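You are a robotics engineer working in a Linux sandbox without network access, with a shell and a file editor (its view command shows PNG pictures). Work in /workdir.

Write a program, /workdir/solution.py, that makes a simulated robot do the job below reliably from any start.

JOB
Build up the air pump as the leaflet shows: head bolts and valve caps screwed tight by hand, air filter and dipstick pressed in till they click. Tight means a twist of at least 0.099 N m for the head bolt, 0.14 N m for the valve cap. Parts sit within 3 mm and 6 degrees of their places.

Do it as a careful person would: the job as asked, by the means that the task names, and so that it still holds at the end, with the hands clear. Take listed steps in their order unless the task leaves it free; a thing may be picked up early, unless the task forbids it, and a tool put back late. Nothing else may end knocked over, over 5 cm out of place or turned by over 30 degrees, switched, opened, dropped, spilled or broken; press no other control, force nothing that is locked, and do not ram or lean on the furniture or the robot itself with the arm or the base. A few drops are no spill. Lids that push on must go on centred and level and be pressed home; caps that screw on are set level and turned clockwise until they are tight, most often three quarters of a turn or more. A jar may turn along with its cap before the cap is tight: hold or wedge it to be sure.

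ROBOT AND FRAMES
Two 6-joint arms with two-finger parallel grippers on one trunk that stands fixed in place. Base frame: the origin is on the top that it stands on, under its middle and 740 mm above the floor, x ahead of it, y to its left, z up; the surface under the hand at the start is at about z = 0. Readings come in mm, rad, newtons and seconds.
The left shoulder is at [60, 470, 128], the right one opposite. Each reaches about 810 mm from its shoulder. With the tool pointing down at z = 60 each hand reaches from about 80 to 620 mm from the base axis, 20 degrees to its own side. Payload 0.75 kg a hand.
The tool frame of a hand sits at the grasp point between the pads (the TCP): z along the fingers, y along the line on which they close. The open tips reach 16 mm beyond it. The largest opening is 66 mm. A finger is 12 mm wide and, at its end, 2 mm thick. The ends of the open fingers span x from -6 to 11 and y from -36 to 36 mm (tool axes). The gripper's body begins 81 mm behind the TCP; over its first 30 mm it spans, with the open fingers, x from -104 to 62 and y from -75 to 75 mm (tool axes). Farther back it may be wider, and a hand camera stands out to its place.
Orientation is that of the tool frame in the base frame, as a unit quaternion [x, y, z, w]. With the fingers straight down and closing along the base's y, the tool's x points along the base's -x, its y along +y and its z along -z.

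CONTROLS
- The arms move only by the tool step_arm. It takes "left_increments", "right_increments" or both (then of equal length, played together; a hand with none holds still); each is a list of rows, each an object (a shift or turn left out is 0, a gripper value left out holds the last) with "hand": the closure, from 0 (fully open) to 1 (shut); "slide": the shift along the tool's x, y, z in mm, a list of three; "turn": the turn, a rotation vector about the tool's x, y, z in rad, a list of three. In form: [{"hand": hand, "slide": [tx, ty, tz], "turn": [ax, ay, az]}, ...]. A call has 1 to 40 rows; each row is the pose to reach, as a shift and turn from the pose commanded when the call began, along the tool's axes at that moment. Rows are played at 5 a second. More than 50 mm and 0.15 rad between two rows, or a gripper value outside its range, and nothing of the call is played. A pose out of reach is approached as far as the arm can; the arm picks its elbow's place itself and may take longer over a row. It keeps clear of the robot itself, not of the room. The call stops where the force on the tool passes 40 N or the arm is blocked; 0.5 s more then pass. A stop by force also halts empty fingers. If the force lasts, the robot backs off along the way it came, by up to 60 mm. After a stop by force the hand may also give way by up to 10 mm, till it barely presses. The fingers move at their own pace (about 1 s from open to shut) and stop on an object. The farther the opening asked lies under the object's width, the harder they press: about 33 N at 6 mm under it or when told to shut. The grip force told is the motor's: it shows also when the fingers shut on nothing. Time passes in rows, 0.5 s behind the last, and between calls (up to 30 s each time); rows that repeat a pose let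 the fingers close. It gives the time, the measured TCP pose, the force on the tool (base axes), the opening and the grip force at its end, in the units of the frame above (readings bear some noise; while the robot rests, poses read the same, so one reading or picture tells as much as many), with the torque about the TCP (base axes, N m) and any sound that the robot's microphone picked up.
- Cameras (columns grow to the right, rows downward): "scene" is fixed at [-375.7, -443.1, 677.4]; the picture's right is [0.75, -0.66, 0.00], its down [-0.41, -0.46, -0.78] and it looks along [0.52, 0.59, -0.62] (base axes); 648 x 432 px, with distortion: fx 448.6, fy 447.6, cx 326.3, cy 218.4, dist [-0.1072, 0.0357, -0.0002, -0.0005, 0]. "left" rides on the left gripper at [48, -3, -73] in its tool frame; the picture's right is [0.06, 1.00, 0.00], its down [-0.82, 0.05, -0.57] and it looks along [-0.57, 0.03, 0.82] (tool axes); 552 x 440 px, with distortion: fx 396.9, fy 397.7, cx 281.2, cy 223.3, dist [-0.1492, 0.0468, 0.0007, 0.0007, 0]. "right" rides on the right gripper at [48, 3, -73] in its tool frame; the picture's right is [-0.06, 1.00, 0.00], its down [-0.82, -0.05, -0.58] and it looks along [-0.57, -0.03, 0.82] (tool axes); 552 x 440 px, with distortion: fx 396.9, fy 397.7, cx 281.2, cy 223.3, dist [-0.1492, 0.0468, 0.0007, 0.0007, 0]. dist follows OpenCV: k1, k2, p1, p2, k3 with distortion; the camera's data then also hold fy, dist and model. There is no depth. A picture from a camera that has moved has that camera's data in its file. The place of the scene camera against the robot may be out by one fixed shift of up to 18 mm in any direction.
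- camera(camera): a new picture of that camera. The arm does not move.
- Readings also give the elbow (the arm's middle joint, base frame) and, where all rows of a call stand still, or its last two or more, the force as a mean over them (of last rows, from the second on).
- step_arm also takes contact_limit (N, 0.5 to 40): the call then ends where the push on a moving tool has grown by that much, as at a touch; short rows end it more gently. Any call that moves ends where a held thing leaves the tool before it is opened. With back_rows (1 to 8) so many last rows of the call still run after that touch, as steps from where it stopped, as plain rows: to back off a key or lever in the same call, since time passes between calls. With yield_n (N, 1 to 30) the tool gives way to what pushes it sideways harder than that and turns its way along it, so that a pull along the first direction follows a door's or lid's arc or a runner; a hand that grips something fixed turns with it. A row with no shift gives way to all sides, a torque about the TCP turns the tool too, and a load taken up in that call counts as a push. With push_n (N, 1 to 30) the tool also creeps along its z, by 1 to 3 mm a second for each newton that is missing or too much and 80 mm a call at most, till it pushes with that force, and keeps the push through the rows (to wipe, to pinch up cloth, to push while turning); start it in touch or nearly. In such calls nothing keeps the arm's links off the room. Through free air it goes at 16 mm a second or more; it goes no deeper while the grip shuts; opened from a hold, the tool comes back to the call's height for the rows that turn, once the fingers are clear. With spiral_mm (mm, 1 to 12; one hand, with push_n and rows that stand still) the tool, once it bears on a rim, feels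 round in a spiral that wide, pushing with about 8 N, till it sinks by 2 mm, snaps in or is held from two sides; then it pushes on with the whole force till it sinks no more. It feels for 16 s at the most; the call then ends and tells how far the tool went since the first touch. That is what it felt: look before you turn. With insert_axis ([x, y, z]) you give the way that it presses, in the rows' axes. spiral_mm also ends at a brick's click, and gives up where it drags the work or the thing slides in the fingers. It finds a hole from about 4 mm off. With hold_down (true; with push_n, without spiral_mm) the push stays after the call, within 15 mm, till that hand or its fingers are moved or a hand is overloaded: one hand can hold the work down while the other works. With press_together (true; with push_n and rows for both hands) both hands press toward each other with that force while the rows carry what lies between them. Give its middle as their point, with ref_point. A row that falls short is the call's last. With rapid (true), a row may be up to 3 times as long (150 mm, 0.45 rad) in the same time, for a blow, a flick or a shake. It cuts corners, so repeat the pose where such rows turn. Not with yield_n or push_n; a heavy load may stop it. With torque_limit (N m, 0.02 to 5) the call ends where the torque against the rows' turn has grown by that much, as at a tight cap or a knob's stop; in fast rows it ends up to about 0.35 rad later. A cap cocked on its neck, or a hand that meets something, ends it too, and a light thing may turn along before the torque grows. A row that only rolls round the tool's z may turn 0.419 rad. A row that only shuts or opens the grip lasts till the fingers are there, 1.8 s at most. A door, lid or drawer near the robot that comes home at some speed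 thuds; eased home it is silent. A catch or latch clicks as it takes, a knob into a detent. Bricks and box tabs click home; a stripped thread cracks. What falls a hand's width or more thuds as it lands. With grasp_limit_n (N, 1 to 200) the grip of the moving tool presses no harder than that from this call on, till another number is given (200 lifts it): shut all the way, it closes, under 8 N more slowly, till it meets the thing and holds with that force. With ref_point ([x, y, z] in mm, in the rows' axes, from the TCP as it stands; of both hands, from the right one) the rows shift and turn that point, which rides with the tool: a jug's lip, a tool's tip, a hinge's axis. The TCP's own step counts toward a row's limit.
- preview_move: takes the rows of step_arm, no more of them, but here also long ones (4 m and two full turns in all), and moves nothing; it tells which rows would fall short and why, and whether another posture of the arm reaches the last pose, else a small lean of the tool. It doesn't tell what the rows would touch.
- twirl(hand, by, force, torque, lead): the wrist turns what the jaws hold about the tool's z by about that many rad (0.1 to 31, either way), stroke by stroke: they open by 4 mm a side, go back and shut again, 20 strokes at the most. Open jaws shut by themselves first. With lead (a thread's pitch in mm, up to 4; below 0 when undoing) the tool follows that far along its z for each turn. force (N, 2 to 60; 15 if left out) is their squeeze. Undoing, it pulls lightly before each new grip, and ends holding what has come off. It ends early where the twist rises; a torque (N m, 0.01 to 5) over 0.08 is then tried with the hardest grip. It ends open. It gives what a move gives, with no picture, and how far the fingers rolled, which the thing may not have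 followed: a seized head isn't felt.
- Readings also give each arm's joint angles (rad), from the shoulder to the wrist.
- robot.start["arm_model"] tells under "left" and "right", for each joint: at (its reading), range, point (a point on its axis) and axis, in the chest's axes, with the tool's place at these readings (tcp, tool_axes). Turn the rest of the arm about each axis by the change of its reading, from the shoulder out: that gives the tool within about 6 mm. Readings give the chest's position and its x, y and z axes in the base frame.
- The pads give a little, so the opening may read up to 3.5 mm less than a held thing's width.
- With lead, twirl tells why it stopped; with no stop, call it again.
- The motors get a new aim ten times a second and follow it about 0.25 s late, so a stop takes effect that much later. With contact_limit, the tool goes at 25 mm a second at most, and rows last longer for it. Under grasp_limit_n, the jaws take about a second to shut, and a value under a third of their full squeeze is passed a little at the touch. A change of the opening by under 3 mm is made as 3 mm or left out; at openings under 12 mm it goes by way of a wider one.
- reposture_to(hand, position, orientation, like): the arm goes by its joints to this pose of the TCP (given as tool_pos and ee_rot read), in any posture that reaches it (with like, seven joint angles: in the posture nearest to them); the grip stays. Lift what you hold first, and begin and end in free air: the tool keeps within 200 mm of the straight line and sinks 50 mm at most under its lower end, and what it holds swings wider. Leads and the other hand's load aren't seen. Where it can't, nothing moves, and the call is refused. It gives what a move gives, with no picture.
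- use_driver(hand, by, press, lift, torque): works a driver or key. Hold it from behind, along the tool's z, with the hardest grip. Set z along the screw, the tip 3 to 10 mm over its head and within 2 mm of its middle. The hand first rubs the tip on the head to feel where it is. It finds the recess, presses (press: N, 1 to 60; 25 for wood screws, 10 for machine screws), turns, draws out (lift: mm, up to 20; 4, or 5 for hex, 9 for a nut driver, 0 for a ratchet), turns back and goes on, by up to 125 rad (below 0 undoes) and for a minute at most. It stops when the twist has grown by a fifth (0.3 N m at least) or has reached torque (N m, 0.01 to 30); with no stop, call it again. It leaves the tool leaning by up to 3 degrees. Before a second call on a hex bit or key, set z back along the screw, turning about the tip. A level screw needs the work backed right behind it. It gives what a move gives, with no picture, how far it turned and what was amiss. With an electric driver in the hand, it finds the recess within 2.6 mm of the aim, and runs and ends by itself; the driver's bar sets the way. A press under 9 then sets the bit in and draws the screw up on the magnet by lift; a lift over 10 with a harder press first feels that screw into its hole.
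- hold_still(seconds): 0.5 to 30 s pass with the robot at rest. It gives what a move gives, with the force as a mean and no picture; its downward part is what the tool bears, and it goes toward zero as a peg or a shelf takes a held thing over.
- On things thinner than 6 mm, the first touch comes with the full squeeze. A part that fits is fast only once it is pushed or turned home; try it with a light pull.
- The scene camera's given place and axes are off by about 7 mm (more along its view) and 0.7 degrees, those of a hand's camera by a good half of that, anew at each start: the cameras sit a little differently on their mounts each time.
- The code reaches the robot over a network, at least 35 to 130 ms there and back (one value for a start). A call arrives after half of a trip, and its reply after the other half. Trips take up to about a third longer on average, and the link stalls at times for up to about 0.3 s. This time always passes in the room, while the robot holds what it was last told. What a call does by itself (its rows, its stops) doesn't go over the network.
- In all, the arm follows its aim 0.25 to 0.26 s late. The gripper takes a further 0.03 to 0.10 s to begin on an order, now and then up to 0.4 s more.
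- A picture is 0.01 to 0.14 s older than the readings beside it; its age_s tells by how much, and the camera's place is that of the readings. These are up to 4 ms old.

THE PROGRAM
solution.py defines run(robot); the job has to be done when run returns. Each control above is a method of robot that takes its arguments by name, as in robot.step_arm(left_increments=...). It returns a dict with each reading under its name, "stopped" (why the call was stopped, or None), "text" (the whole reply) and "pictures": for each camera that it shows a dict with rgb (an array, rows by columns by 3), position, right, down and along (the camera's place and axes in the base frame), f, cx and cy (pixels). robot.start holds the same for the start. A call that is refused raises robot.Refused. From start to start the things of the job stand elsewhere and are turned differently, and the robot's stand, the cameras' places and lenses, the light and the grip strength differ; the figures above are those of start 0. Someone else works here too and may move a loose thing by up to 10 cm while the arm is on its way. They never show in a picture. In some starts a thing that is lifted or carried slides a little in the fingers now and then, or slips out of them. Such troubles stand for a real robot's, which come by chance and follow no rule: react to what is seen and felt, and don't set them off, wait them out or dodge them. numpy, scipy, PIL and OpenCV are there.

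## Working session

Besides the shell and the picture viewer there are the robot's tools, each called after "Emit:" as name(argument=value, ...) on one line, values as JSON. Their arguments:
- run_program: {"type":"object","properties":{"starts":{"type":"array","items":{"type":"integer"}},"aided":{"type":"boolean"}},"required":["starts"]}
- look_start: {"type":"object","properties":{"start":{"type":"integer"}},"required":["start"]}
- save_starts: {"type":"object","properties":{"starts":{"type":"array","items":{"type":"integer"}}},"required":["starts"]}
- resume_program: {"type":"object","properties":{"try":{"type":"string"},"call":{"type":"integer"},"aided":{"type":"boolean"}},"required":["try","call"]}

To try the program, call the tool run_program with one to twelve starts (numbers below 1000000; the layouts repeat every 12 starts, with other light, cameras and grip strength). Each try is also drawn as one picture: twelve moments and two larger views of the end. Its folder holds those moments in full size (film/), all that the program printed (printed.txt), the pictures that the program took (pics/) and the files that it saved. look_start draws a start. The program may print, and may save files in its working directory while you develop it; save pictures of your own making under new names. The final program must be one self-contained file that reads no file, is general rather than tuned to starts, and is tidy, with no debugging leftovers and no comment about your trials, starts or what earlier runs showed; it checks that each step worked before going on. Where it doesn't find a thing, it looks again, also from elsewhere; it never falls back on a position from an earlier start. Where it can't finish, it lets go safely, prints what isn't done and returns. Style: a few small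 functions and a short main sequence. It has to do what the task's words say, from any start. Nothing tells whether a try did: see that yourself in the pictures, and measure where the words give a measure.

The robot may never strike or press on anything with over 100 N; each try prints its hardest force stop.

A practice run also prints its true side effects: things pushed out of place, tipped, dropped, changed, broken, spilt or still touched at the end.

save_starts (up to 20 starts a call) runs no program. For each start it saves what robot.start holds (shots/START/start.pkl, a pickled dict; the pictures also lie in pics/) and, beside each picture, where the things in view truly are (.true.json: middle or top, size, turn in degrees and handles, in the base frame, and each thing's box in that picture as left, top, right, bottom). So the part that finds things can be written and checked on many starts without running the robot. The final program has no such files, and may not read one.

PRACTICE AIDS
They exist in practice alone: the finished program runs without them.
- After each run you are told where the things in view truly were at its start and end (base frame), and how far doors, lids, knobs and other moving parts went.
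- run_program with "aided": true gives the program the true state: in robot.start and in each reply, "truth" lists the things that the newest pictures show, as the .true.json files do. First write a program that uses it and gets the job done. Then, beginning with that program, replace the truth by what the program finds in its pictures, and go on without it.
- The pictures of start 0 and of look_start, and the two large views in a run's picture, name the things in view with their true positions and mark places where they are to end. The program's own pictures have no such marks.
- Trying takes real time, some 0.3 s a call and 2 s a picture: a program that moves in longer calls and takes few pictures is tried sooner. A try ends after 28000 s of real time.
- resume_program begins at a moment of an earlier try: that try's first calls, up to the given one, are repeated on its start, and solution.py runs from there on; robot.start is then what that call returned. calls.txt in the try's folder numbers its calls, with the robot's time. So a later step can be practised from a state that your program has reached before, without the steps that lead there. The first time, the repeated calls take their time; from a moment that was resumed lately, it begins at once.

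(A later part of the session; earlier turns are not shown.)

```bash
cd /workdir; r=runs/038_start0; awk -F'[][]' '($2>=850 && $2<=859) || ($2>=964 && $2<=1002)' $r/log.txt | grep -v "track on\|preview\|crankcase" | cut -c1-190; grep "^\[995\] TEXT" $r/log.txt | cut -c150-500
```

```text
[850] r 1 tcp [  74.84 -450.02  256.16] z [-0.75  1.30] yaw 30 lag [-0.78  1.17  4.03] F [-2.00 -2.00 -4.00] M -0.01 w 65.9 0.0
[850] NOCHOICE left 16
[856] CHOICE right ['7.1/-51/25', '15.0/-54/25', '13.0/-18/25', '15.0/-18/25', '9.3/162/40', '10.7/-18/35']
[858] r 14 tcp [  31.96 -348.70   71.33] z [24.56 -0.49] yaw -1 lag [-2.19  2.17 -0.14] F [-0.00  0.00  2.00] M -0.05 w 65.9 0.2
[859]   track loose piston pin 0.11 moved [0.00 0.00 0.00] at [ 201.17 -297.89    4.89] r[ 69.12 -69.53 -69.53]
[859] PRINT start_pin: the piston pin is not where it was
[979] CHOICE right ['2.7/48/40', '7.9/43/40', '12.1/-78/40', '15.0/-78/40', '2.1/96/40', '2.0/-82/35']
[982] r 22 tcp [  -7.67 -382.47  123.06] z [  4.33 -34.25] yaw 97 lag [-1.39  1.06 -1.09] F [1.00 1.00 2.00] M -0.01 w 65.9 0.1
[983] r 9 tcp [ -14.61 -376.45   63.56] z [  8.92 -35.91] yaw 104 lag [-1.83  1.18 -2.24] F [-1.00  0.00  1.00] M -0.00 w 65.9 0.1
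[984]   track loose piston pin 0.63 moved [-0.30 -1.00  0.07] at [ 146.78 -357.32    4.89] r[89.50 11.17 11.17]
[986] r 3 tcp [ -11.80 -392.36   38.94] z [  9.15 -35.87] yaw 104 lag [-0.05 -1.93 -0.58] F [0.00 2.00 2.00] M 0.01 w 65.9 0.0
[987]   track loose piston pin 0.68 moved [-0.15 -0.31 -0.06] at [ 146.74 -357.43    4.89] r[89.49 11.19 11.19]
[988] r 2 tcp [ -11.31 -393.87   37.87] z [  9.10 -35.92] yaw 104 lag [-0.45 -0.23  0.52] F [-0.00  2.00  0.00] M -0.01 w 22.2 0.1
[989] r 3 tcp [ -10.90 -392.50   28.73] z [  9.13 -35.63] yaw 104 lag [-0.65 -1.70 -0.60] F [-0.00  2.00  2.00] M -0.00 w 22.2 0.1
[990] r 3 tcp [ -11.32 -393.33   23.34] z [  9.08 -35.66] yaw 104 lag [-0.74 -2.01 -1.33] F [0.00 2.00 3.00] M -0.03 w 22.2 0.1
[991] r 3 tcp [ -11.23 -394.55   18.36] z [  9.13 -35.56] yaw 104 lag [-1.09 -1.43 -0.32] F [0.00 1.00 3.00] M -0.05 w 22.2 0.1
[992] r 3 tcp [ -11.65 -394.47   15.86] z [  9.16 -35.57] yaw 104 lag [-0.99 -1.53 -0.82] F [0.00 1.00 3.00] M -0.00 w 22.2 0.0
[993] r 3 tcp [ -11.63 -394.45   15.57] z [  9.05 -35.51] yaw 104 lag [-1.04 -1.53 -3.19] F [-0.00 -7.00 23.00] M -0.04 w 22.2 0.2
[994] r 2 tcp [ -11.22 -394.43   15.09] z [  9.03 -35.33] yaw 104 lag [-1.49 -1.53 -5.08] F [ -2.00 -13.00  36.00] M 0.00 w 22.2 0.1
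[995] TEXT step_arm {} stops so far: 1, the hardest at 71 N | stopped in row 2 (right hand): the force on the tool passed its limit at 71 N (the readings are from after the stop); the comman
[995] r 2 tcp [ -11.31 -394.02   14.71] z [  8.97 -35.25] yaw 104 lag [0.00 0.00 0.00] F [-2.00 -2.00 10.00] M -0.00 w 22.2 0.1
[996]   track loose piston pin 0.61 moved [-0.04 -0.05  0.03] at [ 146.73 -357.44    4.89] r[89.49 11.21 11.21]
[997] r 1 tcp [ -11.28 -393.98   14.77] z [  8.91 -35.27] yaw 104 lag [-0.51 -0.89 -0.89] F [-1.00 -4.00  4.00] M 0.04 w 22.2 0.2
[998] r 1 tcp [ -11.21 -393.85   15.83] z [  9.07 -35.57] yaw 104 lag [-1.11 -1.54 -2.96] F [ -1.00 -10.00  17.00] M 0.06 w 22.2 0.0
[999] r 1 tcp [ -11.10 -393.82   15.74] z [  8.94 -35.54] yaw 104 lag [-1.76 -2.08 -4.57] F [  0.00 -10.00  32.00] M -0.03 w 22.2 0.2
[1000] r 1 tcp [ -11.00 -393.84   15.05] z [  9.10 -35.38] yaw 104 lag [-2.49 -2.65 -5.52] F [ -0.00 -12.00  39.00] M -0.09 w 22.2 0.1
[1001] r 1 tcp [ -11.09 -393.62   14.96] z [  9.02 -35.33] yaw 104 lag [-3.08 -3.40 -6.58] F [ 0.00 -1.00  6.00] M -0.03 w 22.2 0.0
[1002] r 1 tcp [ -11.09 -393.72   14.96] z [  9.02 -35.33] yaw 104 lag [-3.71 -4.00 -7.68] F [-0.00 -4.00 15.00] M -0.04 w 22.2 0.2
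ings are from after the stop); the commanded pose is now the measured one
```

```bash
cd /workdir; wc -l src/*.py; cat src/a_geometry.py src/b_belief.py
```

```text
  257 src/a_geometry.py
  325 src/b_belief.py
  282 src/c_arm.py
  124 src/d_find.py
  190 src/e_look.py
  284 src/f_handle.py
  195 src/g_job.py
 1657 total
"""Builds up the air pump of the leaflet with two soft arms.

The hand cameras match the edges of the parts' shapes. One Kalman filter
holds the places of all parts together with the errors of both arms and
cameras, so that a held part can be steered against the very hole it goes in.
Lengths are in mm; poses are 4 x 4 matrices.
"""
import collections
import copy
import functools
import itertools

import cv2
import numpy as np
from scipy.spatial import ConvexHull
from scipy.spatial.transform import Rotation

inv, norm = np.linalg.inv, np.linalg.norm
UP = np.array([0., 0., 1.])


class Trouble(Exception):
    """A step did not work out."""


# ---------------------------------------------------------------- geometry

def shift(x=0., y=0., z=0.):
    T = np.eye(4)
    T[:3, 3] = x, y, z
    return T


def twist(d):
    """The pose made of a shift d[:3] and a rotation vector d[3:]."""
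    T = shift(*d[:3])
    T[:3, :3] = cv2.Rodrigues(np.array(d[3:], float))[0]
    return T


def untwist(T):
    return np.r_[T[:3, 3], Rotation.from_matrix(T[:3, :3]).as_rotvec()]


def turn(x=0., y=0., z=0.):
    """A rotation vector in degrees, as a pose."""
    return twist(np.radians([0, 0, 0, x, y, z]))


def carry(T, points):
    return np.asarray(points) @ T[:3, :3].T + T[:3, 3]


def adjoint(T):
    R, p = T[:3, :3], T[:3, 3]
    return np.block([[R, np.cross(p, R.T).T], [np.zeros((3, 3)), R]])


def heading(v):
    return np.degrees(np.arctan2(v[1], v[0]))


def angle(a, b):
    return np.degrees(np.arccos(np.clip(a @ b / norm(a) / norm(b), -1, 1)))


def hand_pose(point, yaw, lean=0., roll=0.):
    """Fingers down, the camera facing yaw; lean swings the fingers that way too."""
    return shift(*point) @ turn(z=yaw) @ turn(y=180 - lean) @ turn(x=roll)


# ------------------------------------------------------------------ shapes
# An edge sample is (point, tangent, radius). With a radius it stands for the
# outline of a cylinder about that line, wherever it is seen from.

def ring(r, z, x=0., y=0., n=24):
    a = (np.arange(n) + .5) * 2 * np.pi / n
    return np.c_[x + r * np.cos(a), y + r * np.sin(a), z + 0 * a, -np.sin(a), np.cos(a), 0 * a, 0 * a]


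def line(a, b, n=8, radius=0.):
    a, b = np.array(a, float), np.array(b, float)
    t = (np.arange(n)[:, None] + .5) / n
    return np.c_[a + (b - a) * t, np.tile((b - a) / norm(b - a), (n, 1)), np.full(n, radius)]


def wall(r, z0, z1, x=0., y=0., n=6):
    return np.vstack([line((x, y, z0), (x, y, z1), n, s * r) for s in (-1, 1)])


def loop(corners, z, n=10, trim=.1):
    p = np.c_[np.array(corners, float), np.full(len(corners), z)]
    return np.vstack([line(a + trim * (b - a), b + trim * (a - b), n) for a, b in zip(p, np.roll(p, -1, 0))])


def carry_edges(T, edges):
    return np.c_[carry(T, edges[:, :3]), edges[:, 3:6] @ T[:3, :3].T, edges[:, 6]]


def rect(x0, x1, y0, y1):
    return [(x0, y0), (x1, y0), (x1, y1), (x0, y1)]


def polygon(r, n=16, x=0., y=0.):
    return [(x + r * np.cos(a), y + r * np.sin(a)) for a in np.arange(n) * 2 * np.pi / n]


def prism(corners, z0, z1):
    return np.array([(x, y, z) for x, y in corners for z in (z0, z1)], float)


def rod(r, z0, z1, x=0., y=0.):
    return prism(polygon(r, 16, x, y), z0, z1)


class Shape:
    """Edges to match, convex lumps that hide things or are in the way, and the edges that mark its turn."""

    def __init__(self, edges, lumps, marks=()):
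        self.edges, self.marks = (np.vstack([np.zeros((0, 7)), *parts]) for parts in ([*edges, *marks], marks))
        self.lumps = lumps
        hulls = [ConvexHull(v) for v in lumps]
        self.planes = [np.unique(hull.equations.round(4), axis=0) for hull in hulls]
        ribs = [hull.points[list(rib)] for hull in hulls
                for rib in {rib for face in hull.simplices for rib in itertools.combinations(sorted(face), 2)}]
        points = [np.linspace(a, b, int(norm(b - a) / 7) + 2) for a, b in ribs] + [lump.mean(0) for lump in lumps]
        self.cloud = np.unique(np.vstack(points).round(1), axis=0)
        self.low, self.high = self.cloud.min(0), self.cloud.max(0)
        self.middle = (self.low + self.high) / 2
        self.radius = norm(self.cloud - self.middle, axis=1).max()

    def hides(self, eye, points):
        hidden = np.zeros(len(points), bool)
        for planes in self.planes:
            rate = (points - eye) @ planes[:, :3].T
            t = -(planes[:, :3] @ eye + planes[:, 3] + .3) / np.where(rate == 0, 1e-9, rate)
            hidden |= np.where(rate < 0, t, 0).max(1).clip(0) < np.where(rate >= 0, t, 1).min(1).clip(max=1)
        return hidden

    def distance(self, points):
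        return np.min([(points @ p[:, :3].T + p[:, 3]).max(1) for p in self.planes], axis=0)

    def gap(self, other, T, enough):
        """The room between this shape and another one at T, if it is less than enough."""
        if norm(carry(T, other.middle) - self.middle) < self.radius + other.radius + enough:
            for a, points in ((self, carry(T, other.cloud)), (other, carry(inv(T), self.cloud))):
                points = points[((points > a.low - enough) & (points < a.high + enough)).all(1)]
                enough = a.distance(points).min(initial=enough)
        return enough


DECK, PIN_Z, BARREL_TOP, HEAD_TOP, SEAT_TOP = 58, 82, 108, 128, 136
BOLT_HOLES = [(22, 22), (-22, -22), (-22, 22), (22, -22)]
SEATS = [(0, 48), (0, -48)]
FILLER = (-47, 0, 37)
ALONG_Y = turn(x=-90)


def crankcase_shape():
    eye, pulley = shift(z=PIN_Z) @ ALONG_Y, shift(z=38.2) @ ALONG_Y
    deck, plate = rect(-33, 33, -37, 37), rect(-61.7, 45.4, -61.9, 61.9)
    edges = [ring(3.95, 57, x, y, 14) for x, y in BOLT_HOLES]
    edges += [ring(5.3, 14.5, x, y, 12) for x in (-51.3, 35.3) for y in (-51, 51)]
    edges += [ring(15.8, 57), loop(deck, DECK, 14), loop(plate, 7, 16, .05),
              ring(11.1, 37.1, -47, n=20), ring(4.8, 37.1, -47, n=12),
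              carry_edges(eye, np.vstack([ring(8.4, -5.9, n=16), ring(8.4, 5.9, n=16), wall(8.4, -5, 5, n=3)])),
              carry_edges(pulley, np.vstack([ring(26.8, 47.9, n=28), ring(26.8, 63, n=28)]))]
    lumps = [prism(deck, 0, 56.8), prism(rect(-36, 36, -44, 42), 0, 40), prism(plate, 0, 7), rod(11.1, 0, 37.1, -47),
             carry(eye, rod(8.4, -5.9, 5.9)), prism(rect(-7, 7, -5, 5), 50, 75), carry(pulley, rod(26.8, 47.9, 63))]
    return Shape(edges, lumps)


def piston_shape():
    a = (np.arange(16) + .5) * np.pi / 8
    x, z = 6.3 * np.cos(a), 16.9 + 6.3 * np.sin(a)
    holes = [np.c_[x, s * np.sqrt(18 ** 2 - x * x), z, -np.sin(a), 0 * a, np.cos(a), 0 * a] for s in (-1, 1)]
    rings = [ring(r, z, n=32) for r, z in ((16.8, 34), (18, 32.4), (18, 30), (18, 25.2), (18, .7))]
    return Shape(rings + [wall(18, 1, 32, n=8)], [rod(18, .7, 32.4)], holes)


def barrel_shape():
    side = rect(-28.9, 28.9, -28.9, 28.9)
    edges = [ring(4.25, z, x, y, 14) for x, y in BOLT_HOLES for z in (1, 49)] + [ring(2.8, 1, x, n=14) for x in (-24, 24)]
    edges += [ring(21.4, 50, n=32), ring(18, 49, n=32), ring(18, 1, n=32), loop(side, 49.9, 12), loop(side, .5, 12)]
    return Shape(edges, [prism(side, 1.2, 48.8)], [ring(1.5, 56, x, n=10) for x in (-24, 24)])


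def head_shape():
    side = [(29, -29), (29, 29), (8.8, 61.4), (-8.8, 61.4), (-29, 29), (-29, -29), (-8.8, -61.4), (8.8, -61.4)]
    edges = [ring(4.2, 19.2, x, y, 14) for x, y in BOLT_HOLES]
    edges += [ring(r, 28, x, y, 20) for x, y in SEATS for r in (10.1, 7.7)]
    edges += [ring(6.9, 19.8, n=20), loop(side, 19.8, 8), loop(side, .3, 5)]
    collar = np.stack([polygon(7.9, 8), polygon(10.3, 8)], axis=1)
    walls = [prism(np.vstack([collar[k - 1], collar[k]]) + seat, 0, 28) for seat in SEATS for k in range(8)]
    return Shape(edges, [prism(side, 0, 19)] + walls)


def bolt_shape():
    head = polygon(7.5, 6)
    edges = [loop(head, 103.9, 4), loop(head, 83.5, 4), wall(3.5, 2, 83, n=20), ring(3.2, .3, n=12)]
    edges += [line((x, y, 85), (x, y, 103), 5) for x, y in head]
    return Shape(edges, [prism(head, 83.5, 103.9), rod(3.5, 0, 84)])


def leaflet_shape():
    face = np.array([(0, -210, 0), (0, 210, 0), (134, 210, 265), (134, -210, 265)])
    return Shape([line(a, b, 30) for a, b in zip(face, np.roll(face, -1, 0))],
                 [np.vstack([face, face[:2] + (193, 0, 0)]) * (1, 1.07, 1)])


def finger_shape(opening):
    edges, lumps = [], []
    for s in (-1, 1):
        def at(x, y, z):
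            return np.array([x, s * (opening / 2 + y), z])
        front, back, nail = at(8.6, 0, 16), at(-1.3, -.1, 15.7), at(8.6, 1.5, 16)
        heel, knuckle = at(-14.3, 3.5, -20), at(15.7, 17.5, -20)
        edges += [line(.85 * front + .15 * back, .1 * front + .9 * back, 6),
                  line(.94 * back + .06 * heel, 1.2 * heel - .2 * back, 12),
                  line(.9 * nail + .1 * knuckle, .2 * nail + .8 * knuckle, 12)]
        middle = [heel, knuckle, at(15.7, 3.5, -20), at(-14.3, 17.5, -20)]
        lumps += [np.array([front, back, nail, at(-1.3, 1.5, 15.7)] + middle),
                  np.array(middle + [at(x, y, z) for x in (-23, 22) for y in (6, 38) for z in (-42, -70)])]
    return Shape(edges, lumps)


@functools.lru_cache(None)
def gripper_shape(opening):
    body = [prism(rect(-22, 22, -75, 75), -111, -81), prism(rect(20, 62, -10, 10), -100, -70),
            prism(rect(-104, -25, -22, 22), -165, -100), prism(polygon(33, 8), -240, -100)]
    return Shape([], finger_shape(opening).lumps + body)


SHAPES = {
    'crankcase': crankcase_shape(),
    'piston': piston_shape(),
    'piston pin': Shape([ring(4, z, n=12) for z in (-15, 15)] + [ring(4.87, z, n=16) for z in (-14.2, 14.2)]
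                        + [wall(4.87, -14, 14, n=14)], [rod(4.87, -14.3, 14.3)]),
    'barrel': barrel_shape(),
    'head': head_shape(),
    'head bolt': bolt_shape(),
    'valve': Shape([ring(6.35, z, n=28) for z in (0, 14)] + [ring(7.5, z) for z in (1.4, 12.5)] + [wall(7.05, 5, 9, n=3)],
                   [rod(7.5, 11.5, 12.5), rod(7.05, 1, 13), rod(7.5, 1.4, 3)]),
    'valve spring': Shape([ring(7.25, 15), ring(5.4, 15), ring(7.25, .2), ring(5.4, 0), wall(7.1, 0, 14)], [rod(7.25, 0, 14.5)]),
    'valve cap': Shape([ring(r, z, n=32) for r, z in ((13.5, 22), (15, 20), (14.8, 6.3), (14.5, .9), (12.4, 0))]
                       + [wall(15, 7, 19, n=8)], [rod(14.8, 6.5, 20), rod(14.5, .9, 7)]),
    'air filter': Shape([ring(r, z, n=32) for r, z in ((19.9, 60), (21.9, 57.1), (21.9, 55.7), (20.7, 41.4), (21.9, 38.2))]
                        + [wall(8.6, 16, 32)],
                        [rod(21.9, 55.7, 57.1), rod(20.4, 41, 59), rod(21.9, 38.2, 41), rod(8.6, 0, 38)]),
    'dipstick': Shape([ring(8.15, 43), ring(10.1, 39.4), ring(10.1, 27.7), wall(10.1, 28, 38)],
                      [rod(10.1, 27.7, 39.4), rod(8.5, 39, 42), rod(2, 0, 28)]),
    'mast': Shape([], [rod(46, 0, 52), rod(38, 0, 110), carry(shift(z=100) @ turn(y=-21), prism(polygon(25, 8), 0, 400))]),
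    'leaflet': leaflet_shape(),
    'unseen': Shape([], [np.array([(x, y, z) for x, z in ((0, 0), (134, 270), (200, 0)) for y in (-310, 310)])]),
    'rack': Shape([], [prism(rect(-16, 16, -22, 22), 0, 28)]),
    'cradle': Shape([], [prism(rect(-12, 12, -7, 7), 0, 15.5), prism(rect(-9, 9, -7, 7), 0, 18.5)]),
}


# ------------------------------------------------------------------ belief

class Belief:
    """A Kalman filter over a tree of frames; each frame has six error terms."""

    def __init__(self):
        self.frames, self.cov = [], np.zeros((0, 0))

    def add(self, frame):
        self.frames.append(frame)
        self.cov = np.pad(self.cov, (0, 6))
        return slice(len(self.cov) - 6, len(self.cov))

    def accept(self, change, cov):
        for frame in self.frames:
            frame.correct(change[frame.slot])
        self.cov = (cov + cov.T) / 2


def spread(mm, degrees):
    return np.r_[np.broadcast_to(mm, 3), np.radians(np.broadcast_to(degrees, 3))]


def level_spread(T, mm, degrees):
    """The same for a thing at T that can only slide and turn on a level top."""
    return np.sqrt(spread((mm, mm, .1), (.05, .05, degrees)) ** 2 @ np.kron(np.eye(2), T[:3, :3] ** 2))


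class Frame:
    """An uncertain pose on a parent frame, or on the bench; it may have a shape."""

    def __init__(self, belief, parent=None, pose=np.eye(4), sigma=np.zeros(6), name=None):
        self.belief, self.slot = belief, belief.add(self)
        self.name, self.shape = name, SHAPES.get(name)
        self.put(parent, pose, sigma)

    def put(self, parent, pose, sigma):
        self.parent, self.local = parent, pose
        self.fade(0, sigma)

    def fade(self, keep, sigma):
        """Keeps a share of what is known about this frame, and fills up with sigma."""
        cov = self.belief.cov
        cov[self.slot] *= keep
        cov[:, self.slot] *= keep
        self.loosen(np.sqrt(1 - keep ** 2) * sigma)

    def loosen(self, sigma):
        self.belief.cov[self.slot, self.slot] += np.diag(sigma ** 2)

    def correct(self, change):
        if change.any():
            self.local = self.local @ twist(change)

    def link(self, base, change):
        T = base @ self.local @ twist(change)
        return T, adjoint(T)

    def locate(self, change):
        """The pose under a change of the errors, and its rates by all the errors."""
        base, rates = self.parent.locate(change) if self.parent else (np.eye(4), np.zeros((6, len(change))))
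        T, rates[:, self.slot] = self.link(base, change[self.slot])
        return T, rates

    @property
    def pose(self):
        return (self.parent.pose if self.parent else np.eye(4)) @ self.local


def middle(thing):
    return carry(thing.pose, thing.shape.middle)


class Joints(Frame):
    """The six joints of an arm; their errors are offsets of the angles read."""
    USED = [0, 1, 3, 4, 5, 6]

    def __init__(self, belief, base, model, tcp):
        self.rest, self.limits = np.array(model['at'])[self.USED], np.array(model['range'])[self.USED]
        self.points = np.array(model['point'])[self.USED] + np.subtract(tcp, model['tcp'])
        self.axes = np.array(model['axis'])[self.USED]
        self.axes /= norm(self.axes, axis=1, keepdims=True)
        self.end = shift(*tcp)
        self.end[:3, :3] = Rotation.from_matrix(np.transpose(model['tool_axes'])).as_matrix()
        self.read, self.offsets = self.rest.copy(), np.zeros(6)
        super().__init__(belief, base, self.end, np.radians([.7, .7, .7, 2.5, 2, 3.5]))

    def forward(self, q):
        T, rates = np.eye(4), np.zeros((6, 6))
        for j, (point, axis) in enumerate(zip(self.points, self.axes)):
            rates[3:, j], rates[:3, j] = T[:3, :3] @ axis, carry(T, point)
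            step = twist(np.r_[0, 0, 0, axis * (q[j] - self.rest[j])])
            step[:3, 3] = point - step[:3, :3] @ point
            T = T @ step
        rates[:3] = np.cross(rates[:3].T, rates[3:].T).T
        return T @ self.end, rates

    def inverse(self, T, q):
        """The angles near q that give the pose, or None."""
        for _ in range(40):
            now, rates = self.forward(q)
            step = np.linalg.lstsq(rates, adjoint(now) @ untwist(inv(now) @ T), rcond=None)[0]
            q = q + step / max(1, np.abs(step).max() / .4)
            if np.abs(step).max() < 1e-5:
                return q
        return None

    def correct(self, change):
        self.offsets = self.offsets + change
        self.local = self.forward(self.read + self.offsets)[0]

    def link(self, base, change):
        T, rates = self.forward(self.read + self.offsets + change)
        return base @ T, adjoint(base) @ rates


# ---------------------------------------------------------------- pictures

class Picture:
    """A camera picture with its lens and its colour gradients."""
    BINS = 12

    def __init__(self, data):
        self.rgb = data['rgb']
        self.size = np.array(self.rgb.shape[1::-1])
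        self.focus = np.array([data['f'], data.get('fy', data['f'])])
        self.centre = np.array([data['cx'], data['cy']])
        self.dist = np.array(data.get('dist', np.zeros(5)), float)
        self.read_pose = shift(*data['position'])
        self.read_pose[:3, :3] = Rotation.from_matrix(np.c_[data['right'], data['down'], data['along']]).as_matrix()
        r, g, b = cv2.split(16 * np.sqrt(self.rgb.astype(np.float32) + 8))
        tones = cv2.GaussianBlur(cv2.merge([(r + g + b) / 3, 1.5 * (r - g), .6 * (r + g - 2 * b)]), (0, 0), .8)
        self.gx, self.gy = cv2.Sobel(tones, -1, 1, 0) / 8, cv2.Sobel(tones, -1, 0, 1) / 8

    def project(self, points):
        k, x = self.dist, points[:, :2] / points[:, 2:].clip(1)
        r2 = (x ** 2).sum(1, keepdims=True).clip(max=2)
        bent = x * (1 + k[0] * r2 + k[1] * r2 ** 2) + 2 * x.prod(1, keepdims=True) * k[2:4] + (r2 + 2 * x ** 2) * k[3:1:-1]
        return bent * self.focus + self.centre

    def rays(self, pixels):
        x = (np.reshape(pixels, (-1, 1, 2)) - self.centre) / self.focus
        x = cv2.undistortPoints(x, np.eye(3), self.dist).reshape(-1, 2)
        return np.c_[x, np.ones(len(x))] / np.hypot(1, norm(x, axis=1, keepdims=True))

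    def inside(self, points, pixels, margin=4):
        return (points[:, 2] > 20) & (pixels > margin).all(1) & (pixels < self.size - 1 - margin).all(1)

    def outline(self, edges):
        """Edges in the camera's frame as points in space, pixels and pixel normals."""
        points, tangent, radius = edges[:, :3], edges[:, 3:6], edges[:, 6:]
        side = np.cross(tangent, points)
        reach = norm(side, axis=1, keepdims=True) + 1e-9
        k = (radius / reach).clip(-.99, .99)
        points = points + radius * (side * np.sqrt(1 - k * k) + np.cross(tangent, side) * k) / reach
        pixels = self.project(points)
        along = self.project(points + .1 * tangent) - pixels
        return points, pixels, along[:, ::-1] * [1, -1] / (norm(along, axis=1, keepdims=True) + 1e-9)

    def edges_near(self, pixels, normals, reach):
        """How far along each normal the likeliest edge lies, and how clear it is (0 to 1)."""
        s = np.arange(-reach - .5, reach + .6, .5)
        nx, ny = normals[:, :1, None], normals[:, 1:, None]
        gx = gy = 0
        for aside in (-1, 0, 1):
            at = (pixels + aside * normals[:, ::-1] * [1, -1])[:, None] + s[:, None] * normals[:, None]
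            gx = gx + cv2.remap(self.gx, at.astype(np.float32), None, cv2.INTER_LINEAR) / 3
            gy = gy + cv2.remap(self.gy, at.astype(np.float32), None, cv2.INTER_LINEAR) / 3
        across = norm(gx * nx + gy * ny, axis=2)
        clean = (across - norm(gx * ny - gy * nx, axis=2)).clip(0)[:, 1:-1]
        clean *= (across[:, 1:-1] >= across[:, :-2]) & (across[:, 1:-1] > across[:, 2:])
        i, j = np.arange(len(pixels)), (np.sqrt(clean) * np.exp(-1.4 * (s[1:-1] / reach) ** 2)).argmax(1)
        a, b, c = across[i, j], across[i, j + 1], across[i, j + 2]
        offset = s[j + 1] + .25 * ((a - c) / (a - 2 * b + c).clip(max=-1e-6)).clip(-1, 1)
        return offset, clean[i, j] ** 2 / (clean[i, j] ** 2 + 2.5 ** 2)

    def edge_maps(self):
        """For each direction, how clear an edge passes close by each pixel (0 to 255)."""
        g = [norm(self.gx * float(np.cos(a)) + self.gy * float(np.sin(a)), axis=2)
             for a in np.arange(self.BINS) * np.pi / self.BINS]
        clean = [(g[k] - g[k - self.BINS // 2]).clip(0) for k in range(self.BINS)]
        return [cv2.GaussianBlur(cv2.dilate(np.uint8(255 * c / (c + 4)), np.ones((3, 3))), (0, 0), 1.2) for c in clean]

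    def colours(self, pixels):
        return cv2.remap(self.rgb, pixels[:, None].astype(np.float32), None, cv2.INTER_LINEAR)[:, 0].T.astype(float)

    def green(self, pixels):
        """Whether there is much green among these pixels."""
        r, g, b = self.colours(pixels)
        return np.mean(g > 1.1 * np.maximum(r, b) + 5) > .15

    def yellowness(self, pixels):
        r, _, b = np.median(self.colours(pixels), axis=1)
        return (r - b) / (r + b + 20)

    def slide(self, pixels, normals, reach):
        """The match of an outline for each shift of up to reach pixels."""
        score = np.zeros((2 * reach + 1, 2 * reach + 1), np.int32)
        bins = np.round(np.arctan2(normals[:, 1], normals[:, 0]) / np.pi * self.BINS).astype(int) % self.BINS
        for k, (u, v) in zip(bins, pixels.round().astype(int) - reach):
            patch = self.edge_maps[k][max(v, 0):max(v + 2 * reach + 1, 0), max(u, 0):max(u + 2 * reach + 1, 0)]
            score[max(-v, 0):, max(-u, 0):][:patch.shape[0], :patch.shape[1]] += patch - np.int16([38])
        return np.float32(score / len(pixels) + 38) / 255


class View:
    """A picture just taken by a camera frame, with the things that may show in it."""

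    def __init__(self, picture, camera, things):
        self.picture, self.camera, self.things, self.belief = picture, camera, things, camera.belief

    def relative(self, thing, change):
        """The thing's pose in the camera's frame, and its rates there."""
        (eye, eye_rates), (T, rates) = self.camera.locate(change), thing.locate(change)
        return inv(eye) @ T, adjoint(inv(eye)) @ (rates - eye_rates)

    def seen(self, thing, T, points, pixels):
        """Which points of a thing at T are in the picture and hidden by nothing."""
        ok = self.picture.inside(points, pixels)
        to_camera = inv(self.camera.pose)
        for other in [thing] + [t for t in self.things if t is not thing]:
            place = T if other is thing else to_camera @ other.pose
            middle = carry(place, other.shape.middle)
            t = (points @ middle / (points ** 2).sum(1)).clip(0, 1)
            near = ok & (norm(points * t[:, None] - middle, axis=1) < other.shape.radius)
            if near.any():
                ok[near] = ~other.shape.hides(inv(place)[:3, 3], carry(inv(place), points[near]))
        return ok

    def shown(self, thing, T, edges=None):
        edges = thing.shape.edges if edges is None else edges
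        points, pixels, normals = self.picture.outline(carry_edges(T, edges))
        ok = self.seen(thing, T, points, pixels)
        return edges[ok], points[ok], pixels[ok], normals[ok]

    def shows(self, thing):
        """Whether the picture holds most of the side of the thing that faces the camera."""
        T = inv(self.camera.pose) @ thing.pose
        points = self.picture.outline(carry_edges(T, thing.shape.edges))[0]
        return len(self.shown(thing, T)[0]) > .7 * (~thing.shape.hides(inv(T)[:3, 3], carry(inv(T), points))).sum()

    def clarity(self, thing, T):
        """How clearly the thing's marks show where they would be if it stood at T (0 to 1)."""
        _, _, pixels, normals = self.shown(thing, inv(self.camera.pose) @ T, thing.shape.marks)
        if len(pixels) < 10:
            return 0.
        offset, clear = self.picture.edges_near(pixels, normals, 3)
        return np.mean(clear * np.exp(-(offset / 2) ** 2))

    def pixel_rates(self, points, pixels):
        rates = np.stack([self.picture.project(points + .01 * e) - pixels for e in np.eye(3)], axis=2) / .01
        return np.concatenate([rates, np.cross(points[:, None], rates)], axis=2)

    def solve(self, thing, change, edges, goals, weights, scale, rounds):
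        """The change of the errors that brings these edges onto their goals."""
        cov = self.belief.cov
        for _ in range(rounds):
            T, rates = self.relative(thing, change)
            points, pixels, normals = self.picture.outline(carry_edges(T, edges))
            J = np.einsum('ni,nij->nj', normals, self.pixel_rates(points, pixels))
            miss = ((goals - pixels) * normals).sum(1)
            w = weights / (1 + (miss / scale) ** 2) ** 2 / max(1.5, scale) ** 2
            H = J.T @ (w[:, None] * J)
            gain = cov @ rates.T @ inv(np.eye(6) + H @ rates @ cov @ rates.T)
            change = gain @ (J.T @ (w * miss) + H @ rates @ change)
        return change, cov - gain @ H @ rates @ cov

    def starts(self, thing, count):
        """Changes of the errors to begin a fit from, after a search as wide as the doubt."""
        zero = np.zeros(len(self.belief.cov))
        T, rates = self.relative(thing, zero)
        edges, points, pixels, _ = self.shown(thing, T)
        if len(edges) < 12:
            return []
        doubt, J = rates @ self.belief.cov @ rates.T, self.pixel_rates(points, pixels)
        width = np.sqrt(np.einsum('nij,jk,nik->n', J, doubt, J).mean())
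        if width < 1.5:
            return [zero]
        drift = J.mean(0) @ doubt @ J.mean(0).T + np.eye(2)
        bend = np.sqrt(np.einsum('nij,jk,nik->n', J - J.mean(0), doubt, J - J.mean(0)).mean())
        reach = int(min(3.5 * np.sqrt(drift.diagonal().max()) + 2, 120))
        grid = np.stack(np.meshgrid(*[np.arange(-reach, reach + 1)] * 2), axis=2)
        penalty = .006 * np.einsum('uvi,ij,uvj->uv', grid, inv(drift), grid)
        edges, found = edges[::len(edges) // 130 + 1], []
        centre = self.picture.outline(carry_edges(T, edges))[1].mean(0)
        draws = np.random.default_rng(0).multivariate_normal(np.zeros(6), doubt, int(min(4 * bend ** 2, 150)) + 1,
                                                             check_valid='ignore')
        for draw in np.vstack([np.zeros(6), 1.2 * draws]):
            _, pixels, normals = self.picture.outline(carry_edges(twist(draw) @ T, edges))
            pixels += centre - pixels.mean(0)
            score = self.picture.slide(pixels, normals, reach) - penalty
            found.append((score.max(), pixels + grid.reshape(-1, 2)[score.argmax()]))
        found.sort(key=lambda f: -f[0])
        return [self.solve(thing, zero, edges, goals, np.full(len(edges), 1e4), 300, 4)[0] for _, goals in found[:count]]

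    def refine(self, thing, change):
        """Fits the thing's edges; gives the match (0 to 1), the change and its covariance."""
        for reach in (6, 4, 3, 2, 2):
            edges, _, pixels, normals = self.shown(thing, self.relative(thing, change)[0])
            if len(edges) < 12:
                return 0., change, None
            offset, clear = self.picture.edges_near(pixels, normals, reach)
            change, cov = self.solve(thing, change, edges, pixels + offset[:, None] * normals, clear, reach / 2, 2)
        return float(np.mean(clear * np.exp(-(offset / 1.3) ** 2))), change, cov

    def fit(self, thing, count=3):
        fits = [self.refine(thing, change) for change in self.starts(thing, count)]
        return max(fits, key=lambda f: f[0], default=(0., None, None))

    def track(self, thing, least=.4, jump=None):
        """Takes the thing's fit into the belief if it matches; it may have jumped by (frame, sigma)."""
        match, change, cov = self.fit(thing)
        if jump:
            before = self.belief.cov.copy()
            jump[0].loosen(jump[1])
            far = self.fit(thing, 6)
            self.belief.cov = before
            if far[0] > match + .05:
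                match, change, cov = far
        if match >= least:
            self.belief.accept(change, cov)
        return match >= least
```

```bash
cd /workdir; cat src/c_arm.py
```

```text
# -------------------------------------------------------------------- arms

def blend(a, b, t):
    """The pose a share t of the way from a to b."""
    T = a @ twist(t * untwist(inv(a) @ b))
    T[:3, 3] = (1 - t) * a[:3, 3] + t * b[:3, 3]
    return T


def facing(T):
    return heading(T[:3, 1]) - 90


def toward(T, point, length):
    """A level step of that length from the pose toward the point."""
    way = (point - T[:3, 3]) * (1, 1, 0)
    return length * way / norm(way)


class Arm:
    """An arm with its hand camera. It is given true poses, and turns them into the robot's own."""
    WANDER, MARGINS = spread(.4, .15), np.array([.1, .1, .22, .1, .08, .12])

    def __init__(self, bench, side):
        self.bench, self.side, self.sign = bench, side, 1 if side == 'left' else -1
        self.held, self.source, self.snapped = None, None, False
        start, belief = bench.robot.start, bench.belief
        picture = Picture(start['pictures'][side])
        self.base = Frame(belief, sigma=spread((4, 4, 1.5), (.15, .15, 0)))
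        self.joints = Joints(belief, self.base, start['arm_model'][side], start[side + '_tool_pos'])
        self.tool = Frame(belief, self.joints, sigma=self.WANDER)
        self.mount = inv(self.joints.end) @ picture.read_pose
        self.camera = Frame(belief, self.tool, self.mount, spread((3.5, 3.5, 7), .45))
        self.fingers, self.grip = Frame(belief, self.tool), Frame(belief, self.tool)
        self.note(start)
        self.aim = self.sent = self.read
        self.way, self.widest = np.zeros(6), self.opening
        self.view(picture).track(self.fingers)

    def note(self, reply):
        T = shift(*reply[self.side + '_tool_pos'])
        T[:3, :3] = Rotation.from_quat(reply[self.side + '_ee_rot']).as_matrix()
        self.opening = reply[self.side + '_opening']
        self.snapped |= any(sound in reply.get('text', '').partition('heard')[2] for sound in ('snap', 'click'))
        self.force, self.moment = np.array(reply[self.side + '_ft_force']), np.array(reply[self.side + '_moment'])
        self.follow(T, np.array(reply[self.side + '_joint angles'])[Joints.USED])

    def follow(self, read, near):
        q = self.joints.inverse(read, near)
        q = near if q is None else q
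        keep = np.exp(-norm(q - self.joints.read) / .5)
        self.read, self.joints.read = read, q
        self.joints.correct(0)
        self.tool.local = twist(keep * untwist(self.tool.local))
        self.tool.fade(keep, self.WANDER)

    def view(self, picture):
        self.fingers.shape = finger_shape(self.opening)
        return View(picture, self.camera, self.bench.things + [self.fingers])

    def look(self):
        picture = Picture(self.bench.robot.camera(camera=self.side)['pictures'][self.side])
        self.follow(picture.read_pose @ inv(self.mount), self.joints.read)
        return self.view(picture)

    def viewpoint(self, point, yaw, lean, distance):
        """The tool pose from which the point shows just clear of the fingertips."""
        T = hand_pose((0, 0, 0), yaw, lean)
        return shift(*(point - carry(T @ self.mount, distance * np.array([0, -.2, .98])))) @ T

    def rows(self, aims, opening=None):
        hand = {} if opening is None else {'hand': float(np.clip(1 - opening / self.widest, 0, 1))}
        steps = [untwist(inv(self.sent) @ T) for T in aims]
        for last, step in zip(steps, steps[1:]):
            if norm(step[3:] - last[3:]) > np.pi:
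                step[3:] *= 1 - 2 * np.pi / norm(step[3:])
        return {self.side + '_increments': [dict(slide=d[:3].tolist(), turn=d[3:].tolist(), **hand) for d in steps]}

    def lead(self, aims):
        """The poses to send: shoulder and elbow are led by what their friction holds back."""
        q, poses = self.joints.inverse(self.aim, self.joints.read), []
        for T in aims:
            last, q = q, self.joints.inverse(T, q)
            if q is None:
                raise Trouble(f'the {self.side} arm is at the end of its reach')
            self.way = (self.way + (q - last) / np.radians(.06)).clip(-1, 1)
            friction = np.radians([0, norm((T[:3, 3] - self.joints.points[0])[:2]) / 720, .35, 0, .15, 0])
            poses.append(self.joints.forward(q + self.way * friction)[0])
        return poses

    def play(self, aims, opening=None, **options):
        poses = self.lead(aims)
        reply = self.bench.robot.step_arm(**self.rows(poses, opening), **options)
        self.note(reply)
        done = not reply['stopped'] and 'out of reach' not in reply['text']
        self.aim, self.sent, self.way = (aims[-1], poses[-1], self.way) if done else (self.read, self.read, 0 * self.way)
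        if self.held and ('left the tool' in reply['text'] or self.opening < 3):
            part, self.held = self.held, None
            self.bench.lose(part, 'has slipped out')
        return done

    def settle(self):
        """Takes the pose reached as the one aimed at, which cancels sag and drift."""
        self.aim, self.sent = self.read, self.read @ inv(self.aim) @ self.sent

    def relax(self):
        self.play([self.read])

    def open(self, opening, force=200):
        self.play([self.aim] * 2, opening, grasp_limit_n=force)

    def nudge(self, move, about=np.zeros(3), pace=1., **options):
        """Shifts the aim by move[:3] and turns it by move[3:] about a point, both in base axes."""
        pivot, move = shift(*(about + self.aim[:3, 3] - self.tool.pose[:3, 3])), np.pad(move, (0, 6 - len(move)))
        count = int(min(max(norm(move[:3]) / pace, norm(move[3:]) / .05), 39)) + 1
        return self.play([pivot @ twist(move * (k + 1) / count) @ inv(pivot) @ self.aim for k in range(count)], **options)

    def roll(self, degrees, pace=23., **options):
        count = int(abs(degrees) / pace) + 1
        return self.play([self.aim @ turn(z=degrees * (k + 1) / count) for k in range(count)], **options)

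    def swing(self, T):
        """Where the arm points for T, and how far from there the hand is turned."""
        ahead = heading(T[:3, 3] * (1, 1, 0) - self.joints.points[0])
        return np.array([ahead, (facing(T) - ahead + 180) % 360 - 180])

    def between(self, a, b):
        """Poses that lead gently from a to b."""
        yaws = self.swing(a).sum(), self.swing(b).sum()
        flat = [shift(*T[:3, 3]) @ turn(z=-yaw) @ shift(*-T[:3, 3]) @ T for T, yaw in zip((a, b), yaws)]
        spin = abs(yaws[1] - yaws[0]) + np.degrees(norm(untwist(inv(flat[0]) @ flat[1])[3:]))
        count = int(max(norm(b[:3, 3] - a[:3, 3]) / 22, spin / 4.5)) + 2
        poses = []
        for t in (1 - np.cos(np.linspace(0, np.pi, count + 1)[1:])) / 2:
            T = blend(*flat, t)
            T[:3, :3] = turn(z=yaws[0] + t * (yaws[1] - yaws[0]))[:3, :3] @ T[:3, :3]
            poses.append(T)
        return poses

    def angles(self, T):
        """The joint readings that put the tool truly at T, or None if it is out of reach."""
        joints = self.joints
        waist, roll = joints.rest[::5] + joints.axes[::5, 2] * np.radians(self.swing(T) - self.swing(joints.end))
        q = joints.inverse(inv(self.base.pose) @ T, np.array([waist, .3, 1.2, 0, 1.6, roll]))
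        if q is None or (np.abs(q - joints.offsets - joints.limits.mean(1)) > np.ptp(joints.limits, axis=1) / 2 - self.MARGINS).any():
            return None
        return q - joints.offsets

    def aims(self, poses):
        """What to command for these true poses, or None if one is out of reach."""
        angles = [self.angles(T) for T in poses]
        if any(q is None for q in angles):
            return None
        return [self.joints.forward(q)[0] for q in angles]

    def allows(self, poses):
        aims = self.aims(poses)
        if aims is None:
            return False
        return 'every row' in self.bench.robot.preview_move(**self.rows(aims[::-(len(aims) // 30 + 1)][::-1]))['text']

    def room(self, T, opening, without=(), enough=15.):
        """How much room the hand and its load have at T, from the things and from the top."""
        hand = gripper_shape(round(opening))
        heights = carry(T, hand.cloud)[:, 2]
        room = min(enough, heights[hand.cloud[:, 2] < -15].min(), 8 * (heights.min() + 1))
        room = self.bench.room(hand, T, (self.held, *without), room)
        if self.held:
            room = self.bench.room(self.held.shape, T @ inv(self.tool.pose) @ self.held.pose, (self.held, *without), room)
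        return room

    def ways(self, start, goal):
        """Stops between two poses: none, then over the top, also round the shoulder or clear of the trunk."""
        yield []
        for clear, height, detour in itertools.product((0, 80), (110, 160, 210, 260, 300), (0, .5)):
            a, b = (shift(*toward(T, np.array([-70, 0, 0]), -clear * (norm(T[:2, 3]) < 200))) @
                    shift(z=max(height - T[2, 3], 0)) @ T for T in (start, goal))
            line = self.between(a, b)
            half = line[len(line) // 2]
            yield [a, shift(detour * (150 - half[0, 3])) @ half, b] if detour else [a, b]

    def route(self, goal, opening):
        """The poses of the first way to the goal that keeps clear, or else of the best one."""
        start, opening, best = self.tool.pose, max(opening, self.opening), (-8, None)
        ends = [(self.room(T, opening), T[:3, 3]) for T in (start, goal)]
        for way in self.ways(start, goal):
            stops = [start, *way, goal]
            poses = [T for a, b in zip(stops, stops[1:]) if not np.allclose(a, b) for T in self.between(a, b)] or [goal]
            slack = min(self.room(T, opening) - min(13, *(room - 2 + norm(T[:3, 3] - end) / 8 for room, end in ends))
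                        for T in poses[1::2] + [goal])
            if slack > best[0] and self.allows(poses):
                best = slack, poses
                if slack >= 0:
                    break
        if best[1] is None:
            raise Trouble(f'the {self.side} hand finds no clear way')
        return best[1]

    def travel(self, goal, opening=None):
        self.settle()
        aims = self.aims(self.route(goal, opening or 0))
        for first in range(0, len(aims), 22):
            if not self.play(aims[first:first + 22], opening):
                raise Trouble(f'the {self.side} hand was stopped on its way')

    def reaches(self, T):
        """Whether the robot would go to T from above, and a little nearer to its shoulder and trunk as well."""
        way = self.between(self.tool.pose, shift(z=max(190 - T[2, 3], 0)) @ T)[::-5][::-1]
        return self.allows(way + [shift(*toward(T, place, 7)) @ T for place in (self.joints.points[0], np.zeros(3))] + [T])

    def align(self, frame, goal, within=.8):
        """Brings a frame on the tool to a goal close by, in free air."""
        self.settle()
        for _ in range(6):
            move = np.r_[(goal - frame.pose)[:3, 3], untwist(goal @ inv(frame.pose))[3:]]
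            if norm(move[:3]) < within and norm(move[3:]) < within / 65:
                break
            self.nudge(.7 * move, frame.pose[:3, 3], pace=3)

    def feed(self, frame, goal, axis=-UP, step=3., push=7., longest=10.):
        """Steers a frame on the tool along the axis to its goal; gives how far short it was held up."""
        self.settle()
        for _ in range(80):
            now = frame.pose
            miss = goal[:3, 3] - now[:3, 3]
            ahead = miss @ axis
            aside = miss - ahead * axis
            if ahead < .3:
                break
            if (self.aim - self.read)[:3, 3] @ axis > push:
                self.relax()
                break
            stride = min(np.clip(ahead / 2.5, step, longest), ahead + .2)
            move = np.r_[.6 * (aside - aside.clip(-.25, .25)) + stride * axis, .4 * untwist(goal @ inv(now))[3:]]
            if not self.nudge(move, now[:3, 3], pace=max(stride, step) / 2.5):
                break
        return ahead

    def back_off(self, distance, axis=UP):
        """Moves along the axis by the distance, or as far as the arm reaches."""
        while distance > 10 and self.angles(shift(*distance * axis) @ self.tool.pose) is None:
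            distance -= 5
        self.nudge(distance * axis, pace=6)


class Bench:
    """All that is known of the robot and of the things on the bench."""

    def __init__(self, robot):
        self.robot, self.belief, self.things = robot, Belief(), []
        self.lost, self.tried = collections.defaultdict(list), []
        self.add('mast', shift())
        self.add('unseen', shift(255))
        self.pump = self.add('crankcase', shift(z=-1000))
        self.arms = [Arm(self, 'right'), Arm(self, 'left')]

    def add(self, name, pose, sigma=np.zeros(6), parent=None):
        self.things.append(Frame(self.belief, parent, pose, sigma, name))
        return self.things[-1]

    def forget(self, part):
        self.things = [thing for thing in self.things if part not in (thing, thing.parent)]

    def lose(self, part, how='is not where it was'):
        self.lost[part.name].append(middle(part))
        self.forget(part)
        raise Trouble(f'the {part.name} {how}')

    def all(self, *names):
        return [thing for thing in self.things if thing.name in names]

    def nearest_first(self, thing):
        return sorted(self.arms, key=lambda arm: -arm.sign * thing.pose[1, 3])

    def room(self, shape, T, without, enough):
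        back = inv(T)
        for thing in self.things:
            if thing not in without:
                enough = shape.gap(thing.shape, back @ thing.pose, enough)
        return enough
```

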